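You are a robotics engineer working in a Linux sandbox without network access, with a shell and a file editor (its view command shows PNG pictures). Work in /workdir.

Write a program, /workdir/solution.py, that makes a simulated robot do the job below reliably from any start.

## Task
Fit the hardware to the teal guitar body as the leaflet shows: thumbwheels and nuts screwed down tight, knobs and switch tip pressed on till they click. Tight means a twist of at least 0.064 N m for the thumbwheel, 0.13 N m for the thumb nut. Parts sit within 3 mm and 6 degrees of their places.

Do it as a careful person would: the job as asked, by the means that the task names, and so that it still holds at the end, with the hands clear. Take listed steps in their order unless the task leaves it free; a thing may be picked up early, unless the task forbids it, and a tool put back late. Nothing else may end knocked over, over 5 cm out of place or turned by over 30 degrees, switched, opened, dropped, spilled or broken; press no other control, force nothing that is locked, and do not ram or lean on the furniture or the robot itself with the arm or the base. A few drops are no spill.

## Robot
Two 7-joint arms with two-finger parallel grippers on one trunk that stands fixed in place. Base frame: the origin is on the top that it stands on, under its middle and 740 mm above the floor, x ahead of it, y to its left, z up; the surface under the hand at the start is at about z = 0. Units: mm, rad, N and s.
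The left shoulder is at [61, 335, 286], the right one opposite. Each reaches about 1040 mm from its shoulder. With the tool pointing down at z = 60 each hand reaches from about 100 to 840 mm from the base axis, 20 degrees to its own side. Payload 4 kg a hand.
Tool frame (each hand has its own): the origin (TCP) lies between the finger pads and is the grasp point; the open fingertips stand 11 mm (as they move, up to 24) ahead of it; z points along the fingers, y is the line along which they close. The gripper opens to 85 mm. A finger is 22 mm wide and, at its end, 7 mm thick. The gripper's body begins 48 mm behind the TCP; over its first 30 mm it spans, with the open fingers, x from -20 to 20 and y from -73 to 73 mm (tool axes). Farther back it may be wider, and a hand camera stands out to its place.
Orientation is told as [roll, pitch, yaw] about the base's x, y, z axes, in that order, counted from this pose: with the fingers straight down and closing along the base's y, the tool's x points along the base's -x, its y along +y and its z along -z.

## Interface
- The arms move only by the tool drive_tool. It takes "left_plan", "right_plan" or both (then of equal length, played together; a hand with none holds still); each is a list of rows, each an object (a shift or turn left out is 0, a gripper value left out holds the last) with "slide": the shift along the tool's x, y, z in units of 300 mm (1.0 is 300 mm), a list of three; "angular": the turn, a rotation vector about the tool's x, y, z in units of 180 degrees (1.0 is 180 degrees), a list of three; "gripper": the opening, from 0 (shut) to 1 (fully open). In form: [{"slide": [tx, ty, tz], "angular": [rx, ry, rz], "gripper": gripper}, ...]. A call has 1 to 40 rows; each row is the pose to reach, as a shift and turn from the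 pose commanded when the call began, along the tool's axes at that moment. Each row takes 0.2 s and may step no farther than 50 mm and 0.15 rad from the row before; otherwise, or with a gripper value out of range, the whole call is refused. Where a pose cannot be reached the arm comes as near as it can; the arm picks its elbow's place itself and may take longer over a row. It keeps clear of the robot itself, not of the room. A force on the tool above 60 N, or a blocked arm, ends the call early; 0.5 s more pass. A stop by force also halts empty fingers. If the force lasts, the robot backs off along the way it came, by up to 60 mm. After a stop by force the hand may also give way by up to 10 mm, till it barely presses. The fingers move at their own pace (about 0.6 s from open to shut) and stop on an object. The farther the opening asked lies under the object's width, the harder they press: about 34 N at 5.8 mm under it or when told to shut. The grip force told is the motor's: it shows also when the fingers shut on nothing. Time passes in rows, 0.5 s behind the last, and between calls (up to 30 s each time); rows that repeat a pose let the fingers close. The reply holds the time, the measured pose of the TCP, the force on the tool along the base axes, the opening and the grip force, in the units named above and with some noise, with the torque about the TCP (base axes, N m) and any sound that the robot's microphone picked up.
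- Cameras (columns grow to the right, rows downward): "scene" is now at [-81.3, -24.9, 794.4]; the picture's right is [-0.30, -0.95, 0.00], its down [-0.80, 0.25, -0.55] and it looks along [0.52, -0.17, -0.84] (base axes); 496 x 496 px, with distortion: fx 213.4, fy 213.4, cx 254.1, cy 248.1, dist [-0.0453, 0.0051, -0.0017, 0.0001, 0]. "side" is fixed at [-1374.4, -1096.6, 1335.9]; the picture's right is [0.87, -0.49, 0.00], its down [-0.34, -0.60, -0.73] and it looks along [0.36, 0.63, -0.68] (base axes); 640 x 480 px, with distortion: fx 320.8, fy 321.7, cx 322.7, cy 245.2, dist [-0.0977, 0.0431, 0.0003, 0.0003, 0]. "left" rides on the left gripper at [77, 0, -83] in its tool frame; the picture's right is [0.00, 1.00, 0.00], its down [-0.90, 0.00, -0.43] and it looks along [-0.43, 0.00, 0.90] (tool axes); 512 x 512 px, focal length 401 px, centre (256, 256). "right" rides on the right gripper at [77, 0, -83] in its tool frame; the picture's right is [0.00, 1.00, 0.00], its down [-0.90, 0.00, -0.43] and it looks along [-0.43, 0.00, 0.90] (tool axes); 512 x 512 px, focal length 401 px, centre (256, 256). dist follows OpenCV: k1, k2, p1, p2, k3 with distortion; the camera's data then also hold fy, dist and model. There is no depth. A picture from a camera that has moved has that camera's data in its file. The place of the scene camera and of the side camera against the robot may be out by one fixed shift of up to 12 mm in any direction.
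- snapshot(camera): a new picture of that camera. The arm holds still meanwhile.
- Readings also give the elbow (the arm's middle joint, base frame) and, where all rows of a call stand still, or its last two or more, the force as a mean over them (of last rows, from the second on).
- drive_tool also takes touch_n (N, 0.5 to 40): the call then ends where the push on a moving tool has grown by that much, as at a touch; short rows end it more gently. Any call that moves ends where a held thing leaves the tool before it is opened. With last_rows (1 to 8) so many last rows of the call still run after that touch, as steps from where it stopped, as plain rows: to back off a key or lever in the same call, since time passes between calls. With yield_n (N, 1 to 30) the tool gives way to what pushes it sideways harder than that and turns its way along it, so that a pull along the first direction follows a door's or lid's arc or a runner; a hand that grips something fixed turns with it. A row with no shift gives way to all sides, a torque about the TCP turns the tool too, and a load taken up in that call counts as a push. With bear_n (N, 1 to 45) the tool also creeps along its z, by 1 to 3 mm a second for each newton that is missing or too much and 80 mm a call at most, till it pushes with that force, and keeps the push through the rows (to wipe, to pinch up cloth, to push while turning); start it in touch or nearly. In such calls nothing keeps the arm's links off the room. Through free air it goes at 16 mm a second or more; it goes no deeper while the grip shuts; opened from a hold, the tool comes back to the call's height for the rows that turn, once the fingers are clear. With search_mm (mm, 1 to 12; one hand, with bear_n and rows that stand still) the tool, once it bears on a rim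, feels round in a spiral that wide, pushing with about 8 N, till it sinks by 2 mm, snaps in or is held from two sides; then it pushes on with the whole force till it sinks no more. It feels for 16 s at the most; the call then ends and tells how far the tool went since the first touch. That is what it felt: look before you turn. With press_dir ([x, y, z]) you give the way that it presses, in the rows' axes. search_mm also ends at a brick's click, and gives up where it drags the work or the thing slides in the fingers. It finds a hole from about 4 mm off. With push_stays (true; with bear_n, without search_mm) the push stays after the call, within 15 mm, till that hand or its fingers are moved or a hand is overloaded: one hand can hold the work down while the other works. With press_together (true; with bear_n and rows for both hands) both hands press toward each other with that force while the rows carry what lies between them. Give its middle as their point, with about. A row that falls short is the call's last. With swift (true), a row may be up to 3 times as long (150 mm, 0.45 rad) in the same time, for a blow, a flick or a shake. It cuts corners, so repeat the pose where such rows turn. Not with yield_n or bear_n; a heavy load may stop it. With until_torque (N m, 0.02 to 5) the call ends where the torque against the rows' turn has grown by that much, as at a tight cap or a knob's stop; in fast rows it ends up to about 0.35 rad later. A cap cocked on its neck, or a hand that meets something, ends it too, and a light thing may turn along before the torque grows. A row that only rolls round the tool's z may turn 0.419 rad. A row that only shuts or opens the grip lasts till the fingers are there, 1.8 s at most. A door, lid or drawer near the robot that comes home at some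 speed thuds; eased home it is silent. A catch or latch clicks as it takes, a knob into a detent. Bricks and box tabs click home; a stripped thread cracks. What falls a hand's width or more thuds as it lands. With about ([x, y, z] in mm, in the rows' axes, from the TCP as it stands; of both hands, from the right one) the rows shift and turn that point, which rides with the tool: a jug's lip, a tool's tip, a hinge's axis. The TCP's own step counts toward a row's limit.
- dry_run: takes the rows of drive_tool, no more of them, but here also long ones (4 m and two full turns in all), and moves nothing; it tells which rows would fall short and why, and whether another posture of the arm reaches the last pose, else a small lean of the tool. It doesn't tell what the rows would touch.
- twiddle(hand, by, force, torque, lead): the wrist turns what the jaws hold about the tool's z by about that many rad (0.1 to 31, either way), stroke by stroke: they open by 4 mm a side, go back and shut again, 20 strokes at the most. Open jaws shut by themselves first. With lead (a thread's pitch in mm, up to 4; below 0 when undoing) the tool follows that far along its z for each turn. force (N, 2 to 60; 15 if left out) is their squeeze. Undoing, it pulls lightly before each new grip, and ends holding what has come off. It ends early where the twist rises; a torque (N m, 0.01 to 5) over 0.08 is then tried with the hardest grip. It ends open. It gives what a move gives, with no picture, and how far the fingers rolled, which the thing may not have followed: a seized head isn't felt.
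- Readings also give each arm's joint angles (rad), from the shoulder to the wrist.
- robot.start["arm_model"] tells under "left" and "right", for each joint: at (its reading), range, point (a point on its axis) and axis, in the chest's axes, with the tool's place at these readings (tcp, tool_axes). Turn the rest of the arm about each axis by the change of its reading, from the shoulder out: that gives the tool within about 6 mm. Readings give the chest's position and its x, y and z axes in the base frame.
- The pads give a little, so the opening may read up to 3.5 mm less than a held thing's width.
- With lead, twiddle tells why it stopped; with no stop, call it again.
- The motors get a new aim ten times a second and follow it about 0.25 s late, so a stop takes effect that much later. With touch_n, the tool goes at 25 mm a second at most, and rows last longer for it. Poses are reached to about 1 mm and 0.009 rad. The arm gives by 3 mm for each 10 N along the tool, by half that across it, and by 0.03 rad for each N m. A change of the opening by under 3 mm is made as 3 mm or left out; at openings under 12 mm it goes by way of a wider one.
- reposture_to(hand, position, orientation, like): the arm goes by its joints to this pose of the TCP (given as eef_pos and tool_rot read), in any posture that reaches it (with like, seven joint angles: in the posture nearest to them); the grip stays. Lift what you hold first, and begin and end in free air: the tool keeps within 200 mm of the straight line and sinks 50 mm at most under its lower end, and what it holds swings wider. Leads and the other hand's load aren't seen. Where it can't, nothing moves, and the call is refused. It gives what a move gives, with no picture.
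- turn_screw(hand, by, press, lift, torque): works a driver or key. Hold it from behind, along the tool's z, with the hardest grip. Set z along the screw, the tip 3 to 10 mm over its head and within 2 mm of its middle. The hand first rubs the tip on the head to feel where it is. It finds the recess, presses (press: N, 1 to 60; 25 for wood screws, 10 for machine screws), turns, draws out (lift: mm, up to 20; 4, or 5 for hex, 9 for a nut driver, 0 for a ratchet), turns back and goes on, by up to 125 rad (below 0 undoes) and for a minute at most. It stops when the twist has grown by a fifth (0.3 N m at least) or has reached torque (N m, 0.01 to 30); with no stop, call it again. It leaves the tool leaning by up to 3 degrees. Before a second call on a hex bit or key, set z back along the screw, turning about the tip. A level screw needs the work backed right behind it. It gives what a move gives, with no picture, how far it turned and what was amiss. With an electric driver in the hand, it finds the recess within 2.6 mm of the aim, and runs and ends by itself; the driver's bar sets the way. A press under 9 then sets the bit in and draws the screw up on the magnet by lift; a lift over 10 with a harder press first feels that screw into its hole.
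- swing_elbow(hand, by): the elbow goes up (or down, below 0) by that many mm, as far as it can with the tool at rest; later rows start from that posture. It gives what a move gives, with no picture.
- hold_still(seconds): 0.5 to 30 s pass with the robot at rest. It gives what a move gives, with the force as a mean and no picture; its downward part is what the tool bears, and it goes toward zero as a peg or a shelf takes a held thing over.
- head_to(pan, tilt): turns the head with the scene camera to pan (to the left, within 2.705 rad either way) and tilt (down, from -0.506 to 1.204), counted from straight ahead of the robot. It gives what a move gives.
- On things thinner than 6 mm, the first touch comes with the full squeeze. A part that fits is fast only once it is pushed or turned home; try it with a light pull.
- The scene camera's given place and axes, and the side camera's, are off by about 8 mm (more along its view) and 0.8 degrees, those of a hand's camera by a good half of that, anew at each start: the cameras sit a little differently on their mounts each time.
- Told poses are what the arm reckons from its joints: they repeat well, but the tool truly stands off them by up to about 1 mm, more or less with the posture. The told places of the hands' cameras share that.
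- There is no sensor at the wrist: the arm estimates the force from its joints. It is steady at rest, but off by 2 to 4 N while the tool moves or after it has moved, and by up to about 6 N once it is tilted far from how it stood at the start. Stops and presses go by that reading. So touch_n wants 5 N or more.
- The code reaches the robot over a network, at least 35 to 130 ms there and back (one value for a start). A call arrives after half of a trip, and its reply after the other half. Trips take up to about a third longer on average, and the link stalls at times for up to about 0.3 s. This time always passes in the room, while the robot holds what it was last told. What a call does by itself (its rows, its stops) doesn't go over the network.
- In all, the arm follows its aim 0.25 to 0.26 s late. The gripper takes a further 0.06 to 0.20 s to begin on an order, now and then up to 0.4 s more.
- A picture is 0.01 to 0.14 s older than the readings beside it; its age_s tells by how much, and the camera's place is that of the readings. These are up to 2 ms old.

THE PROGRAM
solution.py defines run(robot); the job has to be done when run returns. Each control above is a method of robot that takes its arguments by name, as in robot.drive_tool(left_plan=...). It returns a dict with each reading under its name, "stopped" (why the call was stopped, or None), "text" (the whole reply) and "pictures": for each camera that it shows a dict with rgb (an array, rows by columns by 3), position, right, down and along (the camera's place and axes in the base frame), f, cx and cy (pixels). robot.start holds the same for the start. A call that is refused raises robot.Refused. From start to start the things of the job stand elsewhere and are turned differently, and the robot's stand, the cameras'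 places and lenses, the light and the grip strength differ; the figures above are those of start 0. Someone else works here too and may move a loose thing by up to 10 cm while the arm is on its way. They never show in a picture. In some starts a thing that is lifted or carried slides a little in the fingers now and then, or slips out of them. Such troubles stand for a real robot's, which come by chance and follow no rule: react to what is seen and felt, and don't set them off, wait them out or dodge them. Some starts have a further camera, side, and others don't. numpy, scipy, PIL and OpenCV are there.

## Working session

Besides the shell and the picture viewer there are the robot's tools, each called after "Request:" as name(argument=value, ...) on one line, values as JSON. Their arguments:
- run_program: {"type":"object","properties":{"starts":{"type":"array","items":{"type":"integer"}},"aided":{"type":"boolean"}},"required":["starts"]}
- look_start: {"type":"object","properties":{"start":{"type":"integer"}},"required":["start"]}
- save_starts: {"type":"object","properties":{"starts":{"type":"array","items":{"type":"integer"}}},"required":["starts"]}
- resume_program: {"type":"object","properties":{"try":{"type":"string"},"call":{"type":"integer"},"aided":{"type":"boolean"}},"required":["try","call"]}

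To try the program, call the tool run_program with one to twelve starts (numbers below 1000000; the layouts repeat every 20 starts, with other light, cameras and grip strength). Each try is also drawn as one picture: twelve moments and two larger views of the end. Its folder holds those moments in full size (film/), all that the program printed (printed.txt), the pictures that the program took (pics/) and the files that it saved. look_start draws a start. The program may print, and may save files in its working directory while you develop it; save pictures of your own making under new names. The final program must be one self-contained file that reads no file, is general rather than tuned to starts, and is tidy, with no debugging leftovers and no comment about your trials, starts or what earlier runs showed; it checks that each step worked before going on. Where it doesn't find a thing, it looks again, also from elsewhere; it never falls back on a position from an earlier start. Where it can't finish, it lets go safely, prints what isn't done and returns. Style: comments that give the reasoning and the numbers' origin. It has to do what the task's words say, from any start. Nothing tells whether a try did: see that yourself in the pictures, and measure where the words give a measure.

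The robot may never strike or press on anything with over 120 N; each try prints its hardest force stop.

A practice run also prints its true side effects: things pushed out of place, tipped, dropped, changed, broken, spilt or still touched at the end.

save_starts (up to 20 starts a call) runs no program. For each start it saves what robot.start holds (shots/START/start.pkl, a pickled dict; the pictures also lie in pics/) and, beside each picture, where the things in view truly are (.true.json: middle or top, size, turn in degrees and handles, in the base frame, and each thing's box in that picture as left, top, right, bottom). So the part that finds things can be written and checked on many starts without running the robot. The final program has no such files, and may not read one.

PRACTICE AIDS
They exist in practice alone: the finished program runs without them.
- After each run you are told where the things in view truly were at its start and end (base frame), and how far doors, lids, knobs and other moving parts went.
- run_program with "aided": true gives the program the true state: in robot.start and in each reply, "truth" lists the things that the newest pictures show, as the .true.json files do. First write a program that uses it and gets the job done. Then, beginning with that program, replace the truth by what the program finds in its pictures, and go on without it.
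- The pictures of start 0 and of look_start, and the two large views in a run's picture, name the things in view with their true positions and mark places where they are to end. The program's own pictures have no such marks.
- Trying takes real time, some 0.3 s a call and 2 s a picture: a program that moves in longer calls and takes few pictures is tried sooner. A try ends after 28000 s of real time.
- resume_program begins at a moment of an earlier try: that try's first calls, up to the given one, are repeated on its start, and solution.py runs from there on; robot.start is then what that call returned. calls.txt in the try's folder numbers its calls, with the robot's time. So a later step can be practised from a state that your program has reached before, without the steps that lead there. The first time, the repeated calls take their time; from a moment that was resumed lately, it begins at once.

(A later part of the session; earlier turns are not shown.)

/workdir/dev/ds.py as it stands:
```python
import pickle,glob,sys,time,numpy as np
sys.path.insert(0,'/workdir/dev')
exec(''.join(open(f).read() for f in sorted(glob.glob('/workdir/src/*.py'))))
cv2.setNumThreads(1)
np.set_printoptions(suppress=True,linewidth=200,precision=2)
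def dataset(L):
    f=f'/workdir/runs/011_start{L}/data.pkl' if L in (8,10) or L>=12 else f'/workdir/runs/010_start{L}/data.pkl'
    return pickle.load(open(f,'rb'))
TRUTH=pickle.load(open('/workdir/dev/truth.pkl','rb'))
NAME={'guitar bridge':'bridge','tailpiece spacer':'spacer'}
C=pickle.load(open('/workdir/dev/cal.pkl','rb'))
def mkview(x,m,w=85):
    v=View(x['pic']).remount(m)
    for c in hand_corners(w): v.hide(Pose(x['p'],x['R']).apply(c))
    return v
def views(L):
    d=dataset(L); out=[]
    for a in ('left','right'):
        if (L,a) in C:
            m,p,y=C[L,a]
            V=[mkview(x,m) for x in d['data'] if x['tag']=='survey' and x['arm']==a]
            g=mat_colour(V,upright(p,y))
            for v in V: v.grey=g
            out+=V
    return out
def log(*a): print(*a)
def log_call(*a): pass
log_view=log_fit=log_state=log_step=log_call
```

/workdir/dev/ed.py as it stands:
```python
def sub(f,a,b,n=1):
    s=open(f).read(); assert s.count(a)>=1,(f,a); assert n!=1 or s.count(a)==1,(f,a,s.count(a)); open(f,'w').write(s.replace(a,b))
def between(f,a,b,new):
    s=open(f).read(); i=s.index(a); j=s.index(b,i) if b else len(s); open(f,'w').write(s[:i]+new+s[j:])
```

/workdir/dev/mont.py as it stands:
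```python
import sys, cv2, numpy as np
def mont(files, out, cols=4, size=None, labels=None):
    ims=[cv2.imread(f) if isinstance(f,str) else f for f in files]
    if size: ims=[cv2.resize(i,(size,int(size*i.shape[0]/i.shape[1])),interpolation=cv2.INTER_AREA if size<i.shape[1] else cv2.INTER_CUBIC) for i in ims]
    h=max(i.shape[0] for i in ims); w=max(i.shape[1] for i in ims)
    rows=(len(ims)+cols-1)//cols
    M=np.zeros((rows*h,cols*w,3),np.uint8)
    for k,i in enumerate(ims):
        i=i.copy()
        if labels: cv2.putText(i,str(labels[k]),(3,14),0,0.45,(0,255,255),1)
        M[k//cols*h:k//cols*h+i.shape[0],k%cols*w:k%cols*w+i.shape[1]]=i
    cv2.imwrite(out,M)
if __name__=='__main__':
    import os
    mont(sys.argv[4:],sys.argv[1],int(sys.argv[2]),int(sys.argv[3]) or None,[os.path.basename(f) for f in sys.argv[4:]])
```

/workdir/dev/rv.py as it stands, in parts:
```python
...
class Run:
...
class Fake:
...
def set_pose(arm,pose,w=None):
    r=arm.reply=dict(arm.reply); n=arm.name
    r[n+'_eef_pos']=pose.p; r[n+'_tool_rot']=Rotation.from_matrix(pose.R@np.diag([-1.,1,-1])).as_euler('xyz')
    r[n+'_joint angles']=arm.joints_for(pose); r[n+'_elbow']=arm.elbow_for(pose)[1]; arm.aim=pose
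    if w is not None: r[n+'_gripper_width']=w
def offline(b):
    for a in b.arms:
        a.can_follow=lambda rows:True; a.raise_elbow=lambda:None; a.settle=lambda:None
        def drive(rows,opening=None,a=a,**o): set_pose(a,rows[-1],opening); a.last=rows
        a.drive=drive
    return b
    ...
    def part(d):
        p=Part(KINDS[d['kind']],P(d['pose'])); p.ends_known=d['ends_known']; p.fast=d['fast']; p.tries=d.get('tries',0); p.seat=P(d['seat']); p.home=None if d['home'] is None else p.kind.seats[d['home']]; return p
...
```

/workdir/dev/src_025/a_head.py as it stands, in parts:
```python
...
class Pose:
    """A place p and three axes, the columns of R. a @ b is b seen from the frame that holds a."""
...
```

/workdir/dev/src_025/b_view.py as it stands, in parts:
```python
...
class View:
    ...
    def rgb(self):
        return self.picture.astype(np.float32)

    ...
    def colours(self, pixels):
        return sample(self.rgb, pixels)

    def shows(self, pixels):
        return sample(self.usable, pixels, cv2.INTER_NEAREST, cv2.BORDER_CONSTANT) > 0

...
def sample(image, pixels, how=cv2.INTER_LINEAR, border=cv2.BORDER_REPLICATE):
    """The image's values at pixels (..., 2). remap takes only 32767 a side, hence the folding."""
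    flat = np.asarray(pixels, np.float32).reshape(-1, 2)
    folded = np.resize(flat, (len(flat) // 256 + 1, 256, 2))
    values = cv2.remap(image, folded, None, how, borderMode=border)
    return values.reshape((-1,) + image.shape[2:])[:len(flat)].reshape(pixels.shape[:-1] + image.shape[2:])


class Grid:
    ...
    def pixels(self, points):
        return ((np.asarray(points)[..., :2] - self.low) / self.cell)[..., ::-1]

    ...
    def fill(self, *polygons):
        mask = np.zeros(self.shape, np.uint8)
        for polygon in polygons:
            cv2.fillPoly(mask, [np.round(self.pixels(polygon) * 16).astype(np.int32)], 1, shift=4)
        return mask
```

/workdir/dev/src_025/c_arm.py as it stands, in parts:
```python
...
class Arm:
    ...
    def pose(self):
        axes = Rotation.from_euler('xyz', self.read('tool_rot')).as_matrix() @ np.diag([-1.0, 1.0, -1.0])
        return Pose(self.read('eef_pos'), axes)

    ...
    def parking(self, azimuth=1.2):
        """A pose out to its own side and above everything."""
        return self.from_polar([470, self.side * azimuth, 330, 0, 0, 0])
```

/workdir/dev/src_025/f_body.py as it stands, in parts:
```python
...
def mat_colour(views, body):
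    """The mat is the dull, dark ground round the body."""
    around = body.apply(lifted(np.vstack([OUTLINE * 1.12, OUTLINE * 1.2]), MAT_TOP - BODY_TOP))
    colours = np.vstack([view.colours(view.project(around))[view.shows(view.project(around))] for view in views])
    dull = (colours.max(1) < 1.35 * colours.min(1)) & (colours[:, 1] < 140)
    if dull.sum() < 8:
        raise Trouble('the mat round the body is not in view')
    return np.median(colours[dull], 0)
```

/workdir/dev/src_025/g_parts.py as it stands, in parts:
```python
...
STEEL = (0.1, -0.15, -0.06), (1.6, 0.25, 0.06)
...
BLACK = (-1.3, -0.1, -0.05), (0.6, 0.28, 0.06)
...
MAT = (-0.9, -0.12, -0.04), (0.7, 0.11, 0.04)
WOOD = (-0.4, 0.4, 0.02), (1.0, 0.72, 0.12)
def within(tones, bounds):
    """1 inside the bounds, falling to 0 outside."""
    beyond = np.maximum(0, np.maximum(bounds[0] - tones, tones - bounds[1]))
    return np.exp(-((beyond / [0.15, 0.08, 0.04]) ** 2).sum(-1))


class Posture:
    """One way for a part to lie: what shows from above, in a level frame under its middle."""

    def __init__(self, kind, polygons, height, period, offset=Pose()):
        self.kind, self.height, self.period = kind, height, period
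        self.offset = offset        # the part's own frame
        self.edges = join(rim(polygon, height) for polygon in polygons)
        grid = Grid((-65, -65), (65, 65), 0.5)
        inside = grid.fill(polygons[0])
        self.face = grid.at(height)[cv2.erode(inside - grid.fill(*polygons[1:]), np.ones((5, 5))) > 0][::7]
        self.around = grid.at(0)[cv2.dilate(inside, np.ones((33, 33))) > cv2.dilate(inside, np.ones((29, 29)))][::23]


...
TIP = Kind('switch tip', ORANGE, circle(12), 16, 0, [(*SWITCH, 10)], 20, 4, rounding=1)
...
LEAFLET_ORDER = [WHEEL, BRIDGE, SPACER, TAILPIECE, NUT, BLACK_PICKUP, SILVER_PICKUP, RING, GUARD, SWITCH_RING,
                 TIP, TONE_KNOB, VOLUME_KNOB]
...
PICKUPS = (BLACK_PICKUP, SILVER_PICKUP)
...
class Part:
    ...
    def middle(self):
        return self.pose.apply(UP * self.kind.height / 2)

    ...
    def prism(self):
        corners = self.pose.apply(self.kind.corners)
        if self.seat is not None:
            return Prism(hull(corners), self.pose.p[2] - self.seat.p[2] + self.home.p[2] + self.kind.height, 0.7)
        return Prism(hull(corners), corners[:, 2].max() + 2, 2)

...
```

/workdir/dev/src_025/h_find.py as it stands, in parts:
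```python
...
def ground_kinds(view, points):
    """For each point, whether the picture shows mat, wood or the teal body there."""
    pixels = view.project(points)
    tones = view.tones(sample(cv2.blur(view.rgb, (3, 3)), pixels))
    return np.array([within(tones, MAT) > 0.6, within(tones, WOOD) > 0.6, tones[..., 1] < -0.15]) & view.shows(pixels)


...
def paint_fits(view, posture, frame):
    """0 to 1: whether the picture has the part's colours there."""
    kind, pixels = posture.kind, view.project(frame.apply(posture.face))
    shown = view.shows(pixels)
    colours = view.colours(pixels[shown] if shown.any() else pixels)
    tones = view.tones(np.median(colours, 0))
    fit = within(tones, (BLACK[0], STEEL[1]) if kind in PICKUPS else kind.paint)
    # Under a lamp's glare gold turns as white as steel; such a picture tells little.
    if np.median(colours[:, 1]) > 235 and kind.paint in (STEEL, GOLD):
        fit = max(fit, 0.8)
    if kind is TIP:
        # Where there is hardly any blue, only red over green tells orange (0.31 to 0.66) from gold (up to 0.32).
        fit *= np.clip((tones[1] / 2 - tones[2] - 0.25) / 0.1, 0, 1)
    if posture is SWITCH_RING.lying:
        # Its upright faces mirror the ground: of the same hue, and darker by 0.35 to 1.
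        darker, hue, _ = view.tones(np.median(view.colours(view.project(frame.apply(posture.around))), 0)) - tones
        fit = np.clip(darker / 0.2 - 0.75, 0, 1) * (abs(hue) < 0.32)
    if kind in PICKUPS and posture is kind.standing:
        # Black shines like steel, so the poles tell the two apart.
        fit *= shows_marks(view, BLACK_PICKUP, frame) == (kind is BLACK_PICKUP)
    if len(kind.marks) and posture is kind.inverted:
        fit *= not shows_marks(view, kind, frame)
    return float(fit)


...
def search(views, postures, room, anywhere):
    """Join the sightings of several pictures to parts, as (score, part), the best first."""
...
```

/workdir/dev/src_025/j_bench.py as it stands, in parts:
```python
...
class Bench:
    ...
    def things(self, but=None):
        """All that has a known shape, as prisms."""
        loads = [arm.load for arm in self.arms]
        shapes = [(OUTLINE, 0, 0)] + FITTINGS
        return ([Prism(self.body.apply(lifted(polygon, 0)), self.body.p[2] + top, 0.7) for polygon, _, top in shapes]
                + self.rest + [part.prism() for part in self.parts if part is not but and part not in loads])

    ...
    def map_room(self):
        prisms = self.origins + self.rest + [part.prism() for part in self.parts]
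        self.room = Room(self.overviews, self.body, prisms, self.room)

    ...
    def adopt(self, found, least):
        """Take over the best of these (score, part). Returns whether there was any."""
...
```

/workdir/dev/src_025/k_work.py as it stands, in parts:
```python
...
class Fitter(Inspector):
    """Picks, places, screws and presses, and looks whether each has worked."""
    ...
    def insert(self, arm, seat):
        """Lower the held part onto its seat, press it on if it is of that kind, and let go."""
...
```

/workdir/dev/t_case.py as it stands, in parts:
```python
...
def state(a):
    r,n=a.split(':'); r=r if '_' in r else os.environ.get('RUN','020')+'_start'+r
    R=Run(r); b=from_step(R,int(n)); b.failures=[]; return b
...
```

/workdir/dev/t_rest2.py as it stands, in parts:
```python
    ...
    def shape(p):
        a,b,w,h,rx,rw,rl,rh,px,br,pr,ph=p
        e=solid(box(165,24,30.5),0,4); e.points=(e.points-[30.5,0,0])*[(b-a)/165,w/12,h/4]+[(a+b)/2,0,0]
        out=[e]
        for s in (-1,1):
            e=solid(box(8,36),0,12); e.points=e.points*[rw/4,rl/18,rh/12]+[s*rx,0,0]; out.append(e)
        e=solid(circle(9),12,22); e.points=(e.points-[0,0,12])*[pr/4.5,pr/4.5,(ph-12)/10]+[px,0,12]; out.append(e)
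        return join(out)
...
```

```bash
cd /workdir; tail -c +19001 src/k_work.py
```

```text
        log('shoved', move.part.kind.name, 'from', start.p, 'by', move.target.p - start.p, 'went', arm.pose.p - start.p)  # DEV
        arm.slide(arm.aim.shifted(UP * 40))
        move.part.misses = 0
        self.missing(move.part)

    def meeting(self, giver):
        """Where the held part can be passed on: the giver's pose, and the other hand's grip from the part's top."""
        taker, held, mine = self.other(giver), giver.held, hand_balls(giver.width, SPARE)

        def cost(grip):
            theirs = hand_balls(grip.width, SPARE)
            between = (held @ grip.tool).apply(theirs[:, :3])[:, None] - mine[:, :3]
            return grip.cost - min((np.linalg.norm(between, axis=-1) - theirs[:, 3:] - mine[:, 3]).min(), 20) / 5

        grip = min(grips(Part(giver.load.kind, Pose()), True), key=cost)
        steps = np.arange(16) * math.pi / 8
        turns = [turn_z(yaw) @ turn_y(tilt) @ tool_axes(roll) for yaw in steps for tilt in steps[1:5] for roll in steps]
        options = []
        for place, axes in itertools.product(((420, 0, 200), (450, 130, 330), (450, -130, 330)), turns):
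            pose = Pose(place, axes)
            stops = [(arm, tool @ Pose(-UP * back)) for back in (0, STAND_OFF)
                     for arm, tool in ((giver, pose), (taker, pose @ held @ grip.tool))]
            # Neither hand points upwards or reaches across from the other's side.
            if all(stop.R[2, 2] < 0.2 and arm.side * stop.R[1, 2] < 0.05 for arm, stop in stops):
                strain = sum(arm.strain(stop) for arm, stop in stops)
                options += [(strain + place[2] / 100 + self.bad_luck(giver, pose), pose, stops)] * (strain < math.inf)
        obstacles = self.obstacles()
        for _, pose, stops in sorted(options, key=lambda option: option[0]):
            if all(self.clearance(arm, [stop], mine, obstacles, 10)[0] > 0 for arm, stop in stops):
                return pose, grip
        raise Trouble(f'there is no room to turn the {giver.load.kind.name} over')

    def hand_over(self, giver):
        """Turn a long part the right way up: the other hand takes it from its top and puts it down."""
        part, taker = giver.load, self.other(giver)
        pose, grip = self.meeting(giver)
        self.go(giver, pose)
        self.refit_held(giver, giver.look())
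        part.pose = giver.pose @ giver.held
        pick = part.pose @ grip.tool
        taker.grip(grip.width + SPARE)
        with self.attempt(giver, pose):
            self.travel(taker, pick @ Pose(-UP * STAND_OFF))
            try:
                taker.slide(pick @ Pose(-UP * 35))
                taker.settle()
                taker.feel(pick, step=3)
                log('met', taker.pose.local(pick.p), np.degrees(taker.pose.gap(pick)[1]), taker.read('contact_force'))  # DEV
                if taker.pose.gap(pick)[0] > 2.5:
                    raise Trouble(f'the {taker.name} hand does not get round the {part.kind.name}')
                self.shut(taker, part, grip.width, pick)
                giver.load = None
            finally:
                # Whichever hand does not have the part backs out.
                leaving = giver if taker.load is part else taker
                leaving.grip(max(leaving.width, grip.width) + SPARE)
                leaving.slide(leaving.aim @ Pose(-UP * STAND_OFF))
        self.set_aside(taker)

    # ---- fitting

    def line_up(self, arm, seat):
        """Bring the held part over its seat and measure both. Returns the tool pose at which to let go."""
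        kind, least = arm.load.kind, 0.45
        for _ in range(4):
            # If need be the fingers do without their own margin of 1 mm; the obstacles keep theirs.
            pose = first(self.placing(arm, kind, arm.held, arm.across, self.body @ seat, self.obstacles(), margin).pose
                         for margin in (0, -0.9))
            if pose is None:
                raise Trouble(f'the {kind.name} cannot be brought to its seat in this grip')
            release = self.body.inverse() @ pose @ arm.held
            hover = pose.shifted(UP * (max(kind.entry, 8) + HOVER - release.p[2]))
            views = self.look_twice(arm, hover, (self.body @ seat).apply(kind.corners))
            if self.refit_held(arm, views[-1]) < 0.1:
                raise Trouble(f'the {kind.name} is not to be seen between the fingertips')
            if not self.refit_body(views, seat, kind, [view.tool @ arm.held for view in views], least):
                # If it is where it was after all, the pictures are merely poor.
                least = 0.45 if self.regain_body(arm) else 0.2
                continue
            goal = self.body @ release @ arm.held.inverse()
            distance, angle = goal.gap(pose)
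            if distance < 5 and angle < 0.08:
                return goal
        raise Trouble(f'the {kind.name} and its seat are not seen clearly enough')

    def insert(self, arm, seat):
        """Lower the held part onto its seat, press it on if it is of that kind, and let go."""
        part, kind = arm.load, arm.load.kind
        goal = self.line_up(arm, seat)

        def depth(pose):
            return kind.entry - self.body.local((pose @ arm.held).p)[2]

        entry, full = goal.shifted(UP * depth(goal)), kind.entry - seat.p[2]
        # A threaded part stops where its thread begins, and one that is pressed on 2 mm before its click.
        wanted = min(depth(goal), full - THREADS.get(kind, 2 * (kind in PRESSED_ON))) - 1.2
        arm.approach(entry, (16, 11, 7, 3.5))
        unloaded, arm.heard_click = arm.lift, False
        log('above', arm.pose.p - entry.p, np.degrees(arm.pose.gap(goal)[1]), 'depth wanted', wanted)  # DEV
        lead_in = corner_first(kind, entry, arm.held) if kind in (*PICKUPS, RING) else []
        arm.feel(*lead_in, goal.shifted(-UP * 1.2))
        log('lowered', arm.pose.p - entry.p, np.degrees(arm.pose.gap(goal)[1]), 'depth', depth(arm.pose), 'force', arm.read('contact_force'), 'lift', arm.lift - unloaded)  # DEV
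        # What is 5 mm into its guide finds the rest of the way by itself.
        if depth(arm.pose) < min(wanted, 5):
            arm.slide(Pose(arm.aim.p, goal.R))
            arm.push(10, search_mm=6 if self.bad_luck(arm, goal) else 4)
            log('searched', arm.pose.p - entry.p, 'depth', depth(arm.pose), 'force', arm.read('contact_force'))  # DEV
            if kind.period:
                # The hand also sinks if a long part is caught at one end and turns between the pads.
                self.refit_held(arm, arm.look())
            if depth(arm.pose) < min(wanted, 5) or (arm.pose @ arm.held).R[2, 2] < math.cos(0.08):
                self.failures.append((arm, goal))
                arm.ease(unloaded)
                arm.slide(arm.aim.shifted(UP * HOVER))
                raise Trouble(f'the {kind.name} does not go onto its seat')
        # The pads hold about 27 N along the fingers; off its shaft, so much would turn the part over.
        for force in (19, 26):
            if kind in PRESSED_ON and not arm.heard_click and (force < 20 or depth(arm.pose) > wanted):
                arm.push(force)
                log('pressed', force, 'depth', depth(arm.pose), arm.heard_click)  # DEV
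        arm.ease(unloaded)
        part.fast = kind in PRESSED_ON and arm.heard_click
        log('eased', 'depth', depth(arm.pose), 'lift', arm.lift - unloaded)  # DEV
        self.let_go(arm)
        self.examine(arm, arm.aim, part, seat)

    def started(self, kind, seat):
        """The part that is on this seat's guide and only needs screwing or pressing home, if any."""
        # What does not go home in so many tries is taken off again, unless it is screwed fast.
        most = 2 if kind in (*THREADS, *PRESSED_ON) else 1
        for part in self.parts:
            if part.kind is kind and part.seat is None and (part.tries < most or part.fast and kind in THREADS):
                home = self.home_for(part, seat)
                (x, y, z), angle = home.local(part.pose.p), home.gap(part.pose)[1]
                if math.hypot(x, y) < 2.5 + kind.radius / 30 and z < kind.entry - seat.p[2] - 1 and angle < 0.25:
                    return part
        return None

    def come_over(self, part, seat, poses, width):
        """Bring a hand over a started part and look again. Returns the arm and the best of these poses."""
        before = part.pose.p
        try:
            arm, pose = self.handiest(poses, hand_balls(width, SPARE), self.obstacles(part))
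        except OutOfReach:
            part.tries += 1
            raise
        arm.grip(2 * part.kind.radius + SPARE)
        self.examine(arm, self.hover_over(part, pose), part, seat)
        return arm, pose.shifted(part.pose.p - before)

    def tighten(self, part, seat):
        kind, hold = part.kind, holds(part.kind)[0]
        poses = [upright(part.pose.p) @ alike @ tool_for(hold, 0, -PAD_HALF) for alike in kind.alike]
        arm, pose = self.come_over(part, seat, poses, hold.width)
        if self.started(kind, seat) is not part:
            return
        part.tries += 1
        pose.p[:2] = self.body.apply(seat.p)[:2]
        way = max(0, self.body.local(part.pose.p)[2] - seat.p[2])
        arm.approach(pose, (kind.height + 14, kind.height + 7, kind.height + 2))
        if arm.feel(pose, step=3) > 2:
            raise Trouble(f'the fingers do not get round the {kind.name}')
        turns, stopped = 0.0, None
        for _ in range(round(way / PITCH) + 5):
            # One turn a call. The arm does not follow steps as fine as the thread, so it is set down in between.
            before, stopped = stopped, arm.call('twiddle', hand=arm.name, by=2 * math.pi, lead=PITCH, force=25,
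                                                torque=TORQUES[kind])
            rolled = float(re.search(r'fingers rolled: *(-?[\d.]+)', arm.reply['text']).group(1))
            turns += rolled / (2 * math.pi)
            arm.settle()
            log('twiddled', rolled, stopped, 'off', arm.pose.p - pose.p, 'way', way, 'width', arm.width, 'F', arm.read('contact_force'))  # DEV
            # A single stop may be a mere snag; tight is what stops again without turning on.
            if before and stopped and rolled < 0.3:
                part.fast = 'torque' in stopped
                break
            axes = turn_z(arm.pose.yaw - pose.yaw) @ pose.R
            arm.slide(Pose(pose.p - UP * min(turns * PITCH, way), axes))
        arm.grip(2 * kind.radius + SPARE)
        arm.slide(self.hover_over(part, arm.aim))
        self.examine(arm, self.hover_over(part, pose), part, seat)
        if way < 2 and not stopped:
            # Its two faces look alike, but upside down it slides over the thread and spins on its seat.
            part.swap_ends()

    def press_home(self, part, seat):
        """Press with the shut fingertips: hard on a part that has not clicked, lightly on one that hangs."""
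        kind, clicks = part.kind, part.kind in PRESSED_ON
        spots = part.pose.apply(lifted(kind.outline * (0 if clicks else 0.85), kind.height))
        spots = spots[np.argsort(-spots[:, 2])[:1 if clicks else 2]]
        poses = [tool_for(Hold(0, heading, 0, *spot), lean, 0 if lean else -PAD_HALF) for spot in spots
                 for heading in np.arange(12) * math.pi / 6 for lean in (0, 0.15, 0.3)]
        arm, pose = self.come_over(part, seat, poses, 0)
        if self.started(kind, seat) is not part:
            return
        part.tries += 1
        arm.grip(0)
        arm.approach(pose, (12, 4))
        unloaded = arm.lift
        arm.feel(pose.shifted(-UP * 6))
        arm.push(36 if clicks else 8)
        log('pressed home', arm.pose.p - pose.p, arm.heard_click)  # DEV
        arm.ease(unloaded)
        arm.slide(self.hover_over(part, arm.aim))
        # Having borne more than any push fit needs, it is judged by its height alone.
        part.fast = clicks
        arm.grip(2 * kind.radius + SPARE)
        self.examine(arm, arm.aim, part, seat)

    # ---- the job

    def reconsider(self, part):
        """A part that no hand can take may be a look-alike or lie otherwise, or more pictures may open a way."""
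        self.look_round(part)
        try:
            self.look_closely(part, np.arange(16) * math.pi / 8)
        except OutOfReach:
            self.missing(part)

    def step_towards(self, kind, seat):
        """Do the next thing that brings a part of this kind nearer to being fitted."""
        for arm in self.arms:
            if arm.load is not None:
                return self.insert(arm, seat)
        part = self.started(kind, seat)
        if part is not None:
            return (self.tighten if kind in THREADS else self.press_home)(part, seat)
        loose = [part for part in self.parts if part.kind is kind and part.seat is None]
        if not loose:
            return self.seek(kind)
        for part in loose:
            if part.inverted and kind in REVERSIBLE:
                part.swap_ends()
            if part.lies and kind in PRESSED_ON and not part.ends_known and not part.ends_tried:
                return self.tell_ends(part)
        # One that lies on the body goes first, as it may be in the way; then one that has fallen, maybe on the other.
        on_body = [part for part in loose if part.middle[2] > BODY_TOP - 10]
        fallen = [part for part in loose if self.displaced(part) and part not in on_body]
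        groups = on_body, fallen, [part for part in loose if part not in on_body + fallen]
        moves = first(list(filter(None, (self.next_move(part, seat) for part in group))) for group in groups)
        move = min(moves or [], key=cost_of, default=None)
        part = move.part if move else first(groups)[0]
        shove = (part.misses > 1 or part.on_rim) and part not in on_body and self.best_shove(part)
        if shove:
            return self.shove(shove)
        if move is None:
            part.misses += 2
            self.reconsider(part)
            raise Trouble(f'no hand had room to take a {kind.name}')
        log('move', kind.name, move.arm.name, 'cost', round(move.cost, 2), 'w', move.width, 'lean', round(math.asin(move.pick.R[2, 0]), 2), 'from', move.part.middle, 'to', move.target.p)  # DEV
        passing = move.target is move.part.pose
        if not self.take(move):
            return None
        if move.target.gap(self.body @ seat)[0] < 1:
            return self.insert(move.arm, seat)
        if passing:
            return self.hand_over(move.arm)
        return self.put_down(move.arm, move.target)

    def recover(self, arm, regrip):
        """After trouble: look for what has fallen, and get an empty hand up out of whatever it is in."""
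        arm.settle()
        part = arm.load
        if arm.lost_load:
            arm.load, part.pose = None, arm.pose @ arm.held
            self.parts.remove(part)
            arm.slide(arm.aim.shifted(UP * 30 * (arm.aim.p[2] < 130)))
            self.seek(part.kind, part.middle)
        elif part is not None and (regrip or not part.stands):
            self.set_aside(arm)
        elif part is None and not arm.parked and arm.aim.p[2] < 130:
            arm.grip(arm.width + SPARE)
            arm.slide(arm.aim.shifted(UP * 40))

    def fit(self, kind, seat):
        troubles = 0
        for _ in range(36):
            if seat not in self.free_seats(kind):
                return
            log_step(self, kind, seat)  # DEV
            try:
                self.step_towards(kind, seat)
            except Trouble as trouble:
                log('TROUBLE', trouble)  # DEV
                troubles += 1
                if troubles > 11:
                    raise
                print(f'Trying again: {trouble}.')
                for arm in self.arms:
                    with contextlib.suppress(Trouble):
                        self.recover(arm, troubles % 2 == 0)
        raise Trouble(f'the {kind.name} does not end up fitted')

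    def finish(self):
        """Put down whatever is still held, take the hands away and tell what is not done."""
        for arm in self.arms:
            with contextlib.suppress(Trouble):
                if arm.load is not None:
                    self.set_aside(arm)
            if arm.lost_load:
                arm.load = None
        for arm in self.arms * 2:
            with contextlib.suppress(Trouble):
                self.park(arm)
        undone = [kind.name for kind in LEAFLET_ORDER for _ in self.free_seats(kind)]
        print('Not done: ' + ', '.join(undone) + '.' if undone else 'All parts are fitted.')


def run(robot):
    fitter = Fitter(robot)
    try:
        fitter.survey()
        for kind in LEAFLET_ORDER:
            for seat in kind.seats:
                fitter.fit(kind, seat)
    except Trouble as trouble:
        print(f'Stopped: {trouble}.')
    finally:
        fitter.finish()
```

```bash
cd /workdir; cat dev/rv.py dev/t_room.py dev/t_b.py dev/t_s.py dev/build.sh dev/ed.py; grep -n "within(" src/*.py; ls; nproc
```

```text
"""Views of a run: R=load('012_start9'); R[n] is a View."""
from ds import *
import json,os
from mont import mont
def stream(f):
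    out=[]
    if not os.path.exists(f): return out
    with open(f,'rb') as h:
        while True:
            try: out.append(pickle.load(h))
            except EOFError: return out
class Run:
    def __init__(s,name):
        s.d=glob.glob('/workdir/runs/'+name+'*')[0] if not os.path.isdir('/workdir/runs/'+name) else '/workdir/runs/'+name
        s.meta={m['n']:m for m in stream(s.d+'/views.pkl')}
        s.fits=stream(s.d+'/fits.pkl')
        s.state=pickle.load(open(s.d+'/state.pkl','rb')) if os.path.exists(s.d+'/state.pkl') else None
        s.files=[(f,json.load(open(f[:-3]+'json'))) for f in sorted(glob.glob(s.d+'/pics/*.png'),key=lambda f:int(os.path.basename(f).split('_')[0])) if ('left' in f or 'right' in f) and not os.path.basename(f).startswith('000_')]
    def file(s,n):
        m=s.meta[n]
        if n<=len(s.files) and np.linalg.norm(np.array(s.files[n-1][1]['position'])-m['told'][0])<0.3: return s.files[n-1][0]
        c=[(np.linalg.norm(np.array(j['position'])-m['told'][0])+0.001*abs(k+1-n),f) for k,(f,j) in enumerate(s.files)]
        d,f=min(c); assert d<1,('no picture',n); return f
    def __getitem__(s,n):
        m=s.meta[n]; p,R=m['told']
        v=View(dict(rgb=cv2.imread(s.file(n))[...,::-1],position=p,right=R[:,0],down=R[:,1],along=R[:,2],f=m['focal'][0],fy=m['focal'][1],cx=m['centre'][0],cy=m['centre'][1]))
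        k=int(m['arm']=='right')
        v.remount(m['mount'] if np.any(m['mount']) or not s.state else s.state['mounts'][k]); v.grey=m['grey'] if m['grey'] is not None or not s.state else s.state['greys'][k]
        v.tool=Pose(*m['tool']); v.n=n; v.meta=m
        for c in hand_corners(m['w']): v.hide(v.tool.apply(c))
        return v
KINDS={k.name:k for k in LEAFLET_ORDER}
def crop(v,at,half=60,zoom=4,edges=(),gamma=1.0):
    c=v.project(np.array(at,float)); x0,y0=int(c[0])-half,int(c[1])-half
    im=(255*(v.rgb[...,::-1]/255)**gamma).astype(np.uint8)
    M=np.array([[zoom,0,-x0*zoom+(zoom-1)/2],[0,zoom,-y0*zoom+(zoom-1)/2]],float)
    im=cv2.warpAffine(im,M,(2*half*zoom,)*2,flags=cv2.INTER_CUBIC)
    for e,col in zip(edges,[(0,0,255),(0,255,0),(255,0,255)]):
        for p in v.project(e.points[e.seen_from(v.camera.p)]):
            q=M@[p[0],p[1],1]; cv2.circle(im,(int(round(q[0])),int(round(q[1]))),1,col,-1)
    cv2.putText(im,'#%d'%v.n,(3,14),0,0.5,(0,255,255),1)
    return im

class Fake:
    """Enough of a robot for planning."""
    class Refused(Exception): pass
    start={f'{n}_{k}':v for n in('left','right') for k,v in (('eef_pos',[0,0,0]),('tool_rot',[0,0,0]),('gripper_width',85))}
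    start['pictures']={n:dict(rgb=np.zeros((512,512,3)),position=[0,0,0],right=[1,0,0],down=[0,1,0],along=[0,0,1],f=401,cx=256,cy=256) for n in ('left','right')}
def set_pose(arm,pose,w=None):
    r=arm.reply=dict(arm.reply); n=arm.name
    r[n+'_eef_pos']=pose.p; r[n+'_tool_rot']=Rotation.from_matrix(pose.R@np.diag([-1.,1,-1])).as_euler('xyz')
    r[n+'_joint angles']=arm.joints_for(pose); r[n+'_elbow']=arm.elbow_for(pose)[1]; arm.aim=pose
    if w is not None: r[n+'_gripper_width']=w
def offline(b):
    for a in b.arms:
        a.can_follow=lambda rows:True; a.raise_elbow=lambda:None; a.settle=lambda:None
        def drive(rows,opening=None,a=a,**o): set_pose(a,rows[-1],opening); a.last=rows
        a.drive=drive
    return b
def from_survey(R):
    b=Fitter(Fake); s=R.state; b.body=Pose(*s['body']); b.parts=[Part(KINDS[k],Pose(p,Rm)) for k,p,Rm in s['parts']]
    b.overviews=[R[n] for n in R.meta if R.meta[n]['grey'] is None]
    for a,m,g in zip(b.arms,s['mounts'],s['greys']): a.mount=m; a.grey=g; set_pose(a,a.parking()); a.parked=True
    b.first_views=list(b.overviews); b.origins=[p.prism() for p in b.parts]; b.map_room(); b.adopt([],1); b.room=None; b.map_room(); return offline(b)

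def from_step(R,n):
    """The state at the last step that began at or before picture n."""
    s=[s for s in stream(R.d+'/steps.pkl') if s['n']<=n][-1]; b=from_survey(R); P=lambda x:x and Pose(*x)
    def part(d):
        p=Part(KINDS[d['kind']],P(d['pose'])); p.ends_known=d['ends_known']; p.fast=d['fast']; p.tries=d.get('tries',0); p.seat=P(d['seat']); p.home=None if d['home'] is None else p.kind.seats[d['home']]; return p
    extra=len(s['overviews'])>len(b.overviews)
    b.body=P(s['body']); b.parts=[part(d) for d in s['parts']]; b.phantoms=[part(d) for d in s['phantoms']]; b.failures=[(b.arms[x[0]],P(x[1])) for x in s['failures'] if isinstance(x[0],int)]
    if extra: b.overviews=[R[k] for k in s['overviews']]; b.map_room()
    for a,d in zip(b.arms,s['arms']):
        a.reply=d['reply']; a.aim=P(d['aim']); a.parked=d['parked']; a.load=None if d['load'] is None else b.parts[d['load']]; a.held=P(d['held']); a.holding=d['holding']; a.across=a.holding+1
    b.kind=KINDS[s['kind']]; b.seat=b.kind.seats[s['seat']]
    return b
import sys; sys.path.insert(0,'/workdir/dev')
from rv import *
R=Run(sys.argv[1]); b=from_survey(R); print(R.state['greys'])
r=b.room; im=np.zeros(r.grid.shape+(3,),np.uint8)+255; im[r.on_mat>0]=200; h=r.heights
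im[h>0]=np.stack([255+0*h,200+0*h,np.minimum(h,255)],-1)[h>0]
for p in b.parts: im[r.grid.fill(p.prism().polygon)>0]=(0,0,255)
im[r.grid.fill(b.things()[0].polygon)>0]=(150,150,0)
im=cv2.resize(im[::-1,::-1],None,fx=4,fy=4,interpolation=cv2.INTER_NEAREST)[100:650]
ns=[int(x) for x in sys.argv[2:]]; row=[]
for n in ns:
    v=R[n]; t=v.tones(cv2.blur(v.rgb,(3,3))); k=np.stack([within(t,MAT)>.6,within(t,WOOD)>.6,t[...,1]<-.15],-1)*255
    row.append(np.vstack([cv2.resize(x.astype(np.uint8),(356,356)) for x in (v.picture[...,::-1],k)]))
row=np.hstack(row); W=max(row.shape[1],im.shape[1]); pad=lambda x:np.pad(x,((0,0),(0,W-x.shape[1]),(0,0)))
cv2.imwrite('/workdir/dev/v/m.png',np.vstack([pad(im),pad(row)]))
print([(n,m['arm'][0],m['tool'][0][:2].round()) for n,m in R.meta.items() if n<18])
import sys; sys.path.insert(0,'/workdir/dev')
from t_case import *
for a in sys.argv[1:]:
    b=state(a); p=first(p for p in b.parts if p.kind is b.kind and p.seat is None and b.displaced(p)); b.ground(p)
    obs=b.obstacles(p); rows=[]
    frame=p.frame; turns=[frame] if p.lies else [frame@al for al in p.kind.alike]
    for g in grips(p):
        for t in turns:
            pose=t@g.tool
            for arm in b.arms:
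                if arm.strain(pose)==math.inf: continue
                gs=[b.clearance(arm,[pose],hand_balls(g.width,SPARE),[o],0,(0,15,40,75))[0] for o in (b.room,b.things()[0])]
                rest=b.clearance(arm,[pose],hand_balls(g.width,SPARE),[o for o in obs if o is not b.room],0,(0,15,40,75))[0]
                rows.append((min(gs[0],rest),gs[0],gs[1],rest,arm.name,g.width,round(g.cost,1),(pose@Pose(UP*tip_reach(g.width))).p.round(),pose.R[:,2].round(2),pose.R[:,0].round(1)))
    print(a)
    for r in sorted(rows,key=lambda r:-r[0])[:6]: print(np.round(r[:4],1),*r[4:])
    print(' only room blocks')
    for r in sorted([r for r in rows if r[3]>0],key=lambda r:-r[0])[:6]: print(np.round(r[:4],1),*r[4:])
    i,j=np.round((p.middle[:2]-b.room.grid.low)/6).astype(int)
    print(b.room.grid.xy[i:i+22,j,0]); print(b.room.heights[i:i+22,j])
import sys; sys.path.insert(0,'/workdir/dev')
from t_case import *
for a in sys.argv[1:]:
    b=state(a); p=first(p for p in b.parts if p.kind is b.kind and p.seat is None and b.displaced(p)); b.ground(p)
    hand,obs=hand_balls(0),b.obstacles(p); print(a)
    for cost,way in b.ways_out(p):
        s='  %.1f %s'%(cost,way[:2].round())
        for arm in b.arms:
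            ch=pushers(p,way); r=b.ranked(arm,ch,hand,obs+[p.prism()],0,(0,15,40)); r0=b.ranked(arm,ch,hand,obs,0,(0,15,40))
            s+=' | %d %d %d'%(len(ch),len(r0),len(r))
            if r:
                s+=' best path gap %.1f'%max(b.clearance(arm,straight(st,st.shifted(way+10*unit(way)),5),hand,obs).min() for _,st in r)
        print(s)
#!/bin/bash
# usage: build.sh final | build.sh dev [extra python]
cd /workdir
if [ "$1" = final ]; then cat src/*.py | grep -v '# DEV$' > solution.py
else cat src/*.py dev/tail.py > solution.py; echo "$2" >> solution.py; fi
python -c "import ast;ast.parse(open('solution.py').read())" && wc -l solution.py
def sub(f,a,b,n=1):
    s=open(f).read(); assert s.count(a)>=1,(f,a); assert n!=1 or s.count(a)==1,(f,a,s.count(a)); open(f,'w').write(s.replace(a,b))
def between(f,a,b,new):
    s=open(f).read(); i=s.index(a); j=s.index(b,i) if b else len(s); open(f,'w').write(s[:i]+new+s[j:])
src/g_parts.py:17:def within(tones, bounds):
src/h_find.py:12:    return np.array([within(tones, MAT) > 0.6, within(tones, WOOD) > 0.6, tones[..., 1] < -0.15]) & view.shows(pixels)
src/h_find.py:136:    fit = within(tones, (BLACK[0], STEEL[1]) if kind in PICKUPS else kind.paint)
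dev
pics
runs
shots
solution.py
src
start0
2
```

```bash
cd /workdir; cat > /tmp/e1.py <<'EOF'
import sys; sys.path.insert(0,'/workdir/dev')
from ed import *
between('src/g_parts.py','def within(tones, bounds):','class Posture:','''def within(view, rgb, bounds):
    """1 for colours of this picture whose tones are inside the bounds, falling to 0 outside.

    In a bright picture red and green reach 255 before blue does; they then count as what the paint would give."""
    _, warm, lime = np.mean(bounds, 0)
    usual = rgb[..., 2:] * view.grey / view.grey[2] * np.exp([warm, warm / 2 + lime, 0])
    tones = view.tones(np.where(rgb > 246, np.maximum(rgb, usual), rgb))
    beyond = np.maximum(0, np.maximum(bounds[0] - tones, tones - bounds[1]))
    return np.exp(-((beyond / [0.15, 0.08, 0.04]) ** 2).sum(-1))


''')
sub('src/h_find.py','''    tones = view.tones(sample(cv2.blur(view.rgb, (3, 3)), pixels))
    return np.array([within(tones, MAT) > 0.6, within(tones, WOOD) > 0.6, tones[..., 1] < -0.15]) & view.shows(pixels)
''','''    rgb = sample(cv2.blur(view.rgb, (3, 3)), pixels)
    # What is white through overexposure may be anything.
    mat, wood = ((within(view, rgb, ground) > 0.6) & (rgb[..., 2] < 240) for ground in (MAT, WOOD))
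    return np.array([mat, wood, view.tones(rgb)[..., 1] < -0.15]) & view.shows(pixels)
''')
sub('src/h_find.py','''    colours = view.colours(pixels[shown] if shown.any() else pixels)
    tones = view.tones(np.median(colours, 0))
    fit = within(tones, (BLACK[0], STEEL[1]) if kind in PICKUPS else kind.paint)
''','''    rgb = np.median(view.colours(pixels[shown] if shown.any() else pixels), 0)
    tones, fit = view.tones(rgb), within(view, rgb, (BLACK[0], STEEL[1]) if kind in PICKUPS else kind.paint)
''')
sub('src/h_find.py','if np.median(colours[:, 1]) > 235 and','if rgb[1] > 235 and')
sub('src/f_body.py','(colours[:, 1] < 140)','(colours[:, 1] < 215)')
EOF
python /tmp/e1.py
cat > dev/t_grey.py <<'EOF'
import sys; sys.path.insert(0,'/workdir/dev')
from rv import *
for d in sorted(glob.glob('/workdir/runs/02[2-5]_*')):
    R=Run(os.path.basename(d))
    if not R.state: continue
    s=R.state; body=Pose(*s['body']); out=[]
    for k,a in enumerate(('left','right')):
        try: vs=[R[n] for n in R.meta if R.meta[n]['grey'] is None and R.meta[n]['arm']==a]
        except Exception as e: break
        out+=[s['greys'][k].round(),mat_colour(vs,body).round()]
    print(os.path.basename(d),*out)
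EOF
time python dev/t_grey.py
```

```text
022_start60 [78. 77. 76.] [76. 76. 76.] [64. 66. 66.] [62. 64. 64.]
022_start61 [68. 71. 71.] [67. 69. 70.] [66. 68. 69.] [65. 68. 68.]
022_start63 [74. 71. 70.] [73. 71. 69.] [66. 68. 67.] [65. 67. 66.]
022_start65 [106. 107. 105.] [106. 106. 104.] [79. 78. 75.] [78. 76. 73.]
022_start66 [81. 82. 81.] [82. 83. 83.] [63. 64. 64.] [62. 63. 62.]
022_start68 [75. 80. 84.] [74. 79. 82.] [72. 78. 77.] [69. 75. 75.]
022_start70 [59. 59. 59.] [58. 59. 59.] [68. 69. 69.] [70. 71. 72.]
022_start72 [78. 81. 82.] [78. 82. 82.] [72. 75. 76.] [74. 76. 77.]
022_start73 [76. 79. 79.] [76. 79. 80.] [76. 76. 76.] [78. 79. 79.]
022_start74 [93. 96. 94.] [94. 98. 95.] [72. 75. 75.] [72. 75. 74.]
022_start75 [69. 71. 73.] [70. 72. 73.] [69. 71. 72.] [70. 71. 73.]
022_start76 [68. 65. 64.] [66. 64. 63.] [66. 65. 66.] [66. 65. 66.]
023_start80 [78. 79. 78.] [77. 78. 77.] [94. 92. 90.] [93. 91. 88.]
023_start81 [77. 75. 77.] [77. 75. 76.] [68. 69. 69.] [69. 70. 70.]
023_start82 [88. 85. 83.] [88. 85. 83.] [76. 74. 73.] [81. 78. 77.]
023_start84 [80. 82. 84.] [73. 75. 75.] [67. 74. 77.] [67. 74. 77.]
023_start85 [91. 84. 78.] [90. 83. 78.] [69. 66. 61.] [66. 63. 59.]
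023_start87 [64. 70. 74.] [61. 67. 71.] [69. 71. 71.] [70. 71. 71.]
023_start89 [73. 77. 81.] [70. 72. 76.] [91. 92. 95.] [90. 92. 95.]
023_start91 [83. 88. 90.] [83. 87. 91.] [70. 72. 74.] [74. 76. 78.]
023_start94 [69. 69. 69.] [69. 70. 69.] [65. 68. 69.] [65. 68. 69.]
023_start97 [66. 74. 82.] [65. 72. 80.] [76. 78. 82.] [77. 77. 81.]
023_start98 [71. 66. 63.] [72. 68. 64.] [49. 47. 46.] [49. 47. 46.]
023_start99 [93. 98. 94.] [96. 99. 96.] [82. 85. 85.] [83. 86. 86.]
024_start200 [86. 87. 86.] [86. 86. 86.] [70. 73. 73.] [70. 73. 73.]
024_start201 [83. 84. 84.] [82. 83. 83.] [74. 76. 78.] [74. 76. 78.]
024_start203 [70. 73. 78.] [69. 72. 76.] [65. 69. 75.] [63. 68. 74.]
024_start204 [65. 69. 71.] [62. 67. 71.] [58. 61. 63.] [58. 59. 61.]
024_start206 [83. 89. 90.] [84. 88. 90.] [79. 79. 76.] [79. 79. 76.]
024_start208 [75. 78. 82.] [75. 78. 81.] [78. 79. 82.] [77. 78. 81.]
024_start210 [70. 70. 68.] [68. 69. 67.] [76. 76. 76.] [76. 77. 76.]
024_start212 [93. 95. 94.] [92. 93. 91.] [83. 83. 83.] [85. 85. 85.]
024_start213 [79. 81. 79.] [78. 81. 78.] [79. 80. 77.] [87. 89. 85.]
024_start215 [66. 69. 70.] [66. 68. 69.] [58. 61. 61.] [64. 67. 67.]
024_start216 [62. 70. 78.] [62. 72. 80.] [67. 71. 77.] [70. 73. 78.]
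024_start218 [74. 78. 81.] [72. 76. 79.] [72. 73. 74.] [73. 74. 75.]
025_start101 [67. 67. 64.] [67. 68. 65.] [66. 66. 64.] [66. 66. 64.]
025_start102 [125. 129. 130.] [154. 160. 164.] [71. 75. 77.] [74. 79. 81.]
025_start104 [91. 88. 80.] [90. 87. 80.] [80. 78. 74.] [79. 78. 74.]
025_start105 [80. 78. 71.] [80. 78. 72.] [75. 76. 73.] [74. 75. 71.]
025_start106 [72. 74. 73.] [73. 74. 74.] [59. 58. 59.] [58. 57. 58.]
025_start107 [71. 75. 78.] [60. 64. 68.] [75. 77. 76.] [77. 78. 78.]
025_start109 [87. 82. 79.] [86. 81. 79.] [82. 80. 77.] [85. 83. 80.]
025_start111 [78. 82. 85.] [77. 81. 85.] [71. 72. 73.] [73. 73. 75.]
025_start112 [77. 78. 81.] [76. 77. 79.] [73. 76. 80.] [74. 77. 81.]
025_start117 [79. 83. 84.] [81. 85. 87.] [70. 70. 68.] [72. 73. 70.]
025_start118 [88. 90. 89.] [86. 89. 89.] [70. 71. 70.] [71. 71. 70.]
025_start119 [71. 74. 76.] [70. 73. 75.] [64. 66. 69.] [64. 66. 68.]
real	0m10.741s
user	0m8.479s
sys	0m0.380s
```

```bash
cd /workdir; cat > dev/t_sv.py <<'EOF'
"""Redo the survey's search on a run's overviews, with greys computed anew."""
import sys; sys.path.insert(0,'/workdir/dev')
from rv import *
import time
def redo(name):
    R=Run(name); s=R.state; b=Fitter(Fake); b.body=Pose(*s['body'])
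    b.overviews=[R[n] for n in R.meta if R.meta[n]['grey'] is None]
    for k,a in enumerate(b.arms):
        vs=[v for v in b.overviews if v.meta['arm']==a.name]; a.grey=mat_colour(vs,b.body); a.mount=s['mounts'][k]
        for v in vs: v.grey=a.grey
        set_pose(a,a.parking()); a.parked=True
    b.map_room()
    postures = [(kind.standing, 1 + kind.rest) for kind in LEAFLET_ORDER] + [(TIP.lying, 1)]
    found=search(b.overviews, postures, b.room, False); b.adopt(found,0.42)
    b.first_views, b.origins = list(b.overviews), [part.prism() for part in b.parts]; b.room=None; b.map_room()
    return R,offline(b),found
if __name__=='__main__':
  for name in sys.argv[1:]:
    t=time.time(); R,b,found=redo(name); old=[(k,np.array(p)) for k,p,_ in R.state['parts']]
    print(name,len(b.parts),len(old),'t',round(time.time()-t))
    for sc,p in found:
        if p in b.parts:
            known=any(k==p.kind.name and np.linalg.norm((q-p.pose.p)[:2])<4 for k,q in old)
            if not known or sc<0.55: print('  ',p.kind.name,p.middle.round(),round(sc,2),'' if known else 'NEW')
    for k,q in old:
        if not any(k==p.kind.name and np.linalg.norm((q-p.pose.p)[:2])<4 for p in b.parts): print('   LOST',k,q.round())
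    r=b.room; im=np.zeros(r.grid.shape+(3,),np.uint8)+255; im[r.on_mat>0]=200; h=r.heights
    im[h>0]=np.stack([255+0*h,200+0*h,np.minimum(h,255)],-1)[h>0]
    for p in b.parts: im[r.grid.fill(p.prism().polygon)>0]=(0,0,255)
    im[r.grid.fill(b.things()[0].polygon)>0]=(150,150,0)
    im=cv2.resize(im[::-1,::-1],None,fx=4,fy=4,interpolation=cv2.INTER_NEAREST)[100:650]
    row=[]
    for n in (3,5,6,7):
        v=R[n]; v.grey=b.arms[v.meta['arm']=='right'].grey; c=cv2.blur(v.rgb,(3,3)); k=np.stack([within(v,c,MAT)>.6,within(v,c,WOOD)>.6,v.tones(c)[...,1]<-.15],-1)*255*(c[...,2:]<240)
        row.append(np.vstack([cv2.resize(x.astype(np.uint8),(300,300)) for x in (v.picture[...,::-1],k)]))
    row=np.hstack(row); W=max(row.shape[1],im.shape[1]); pad=lambda x:np.pad(x,((0,0),(0,W-x.shape[1]),(0,0)))
    cv2.imwrite('/workdir/dev/v/m.png',np.vstack([pad(im),pad(row)]))
EOF
time python dev/t_sv.py 025_start102 2>&1 | grep -v "^found" | tail -30
```

```text
025_start102 18 18 t 35
   volume knob [222. 296.  10.] 0.92 NEW
   volume knob [258. 344.  10.] 0.91 NEW
   LOST volume knob [383. 484.   0.]
   LOST volume knob [436. 480.   0.]
real	0m36.419s
user	0m35.076s
sys	0m1.322s
```

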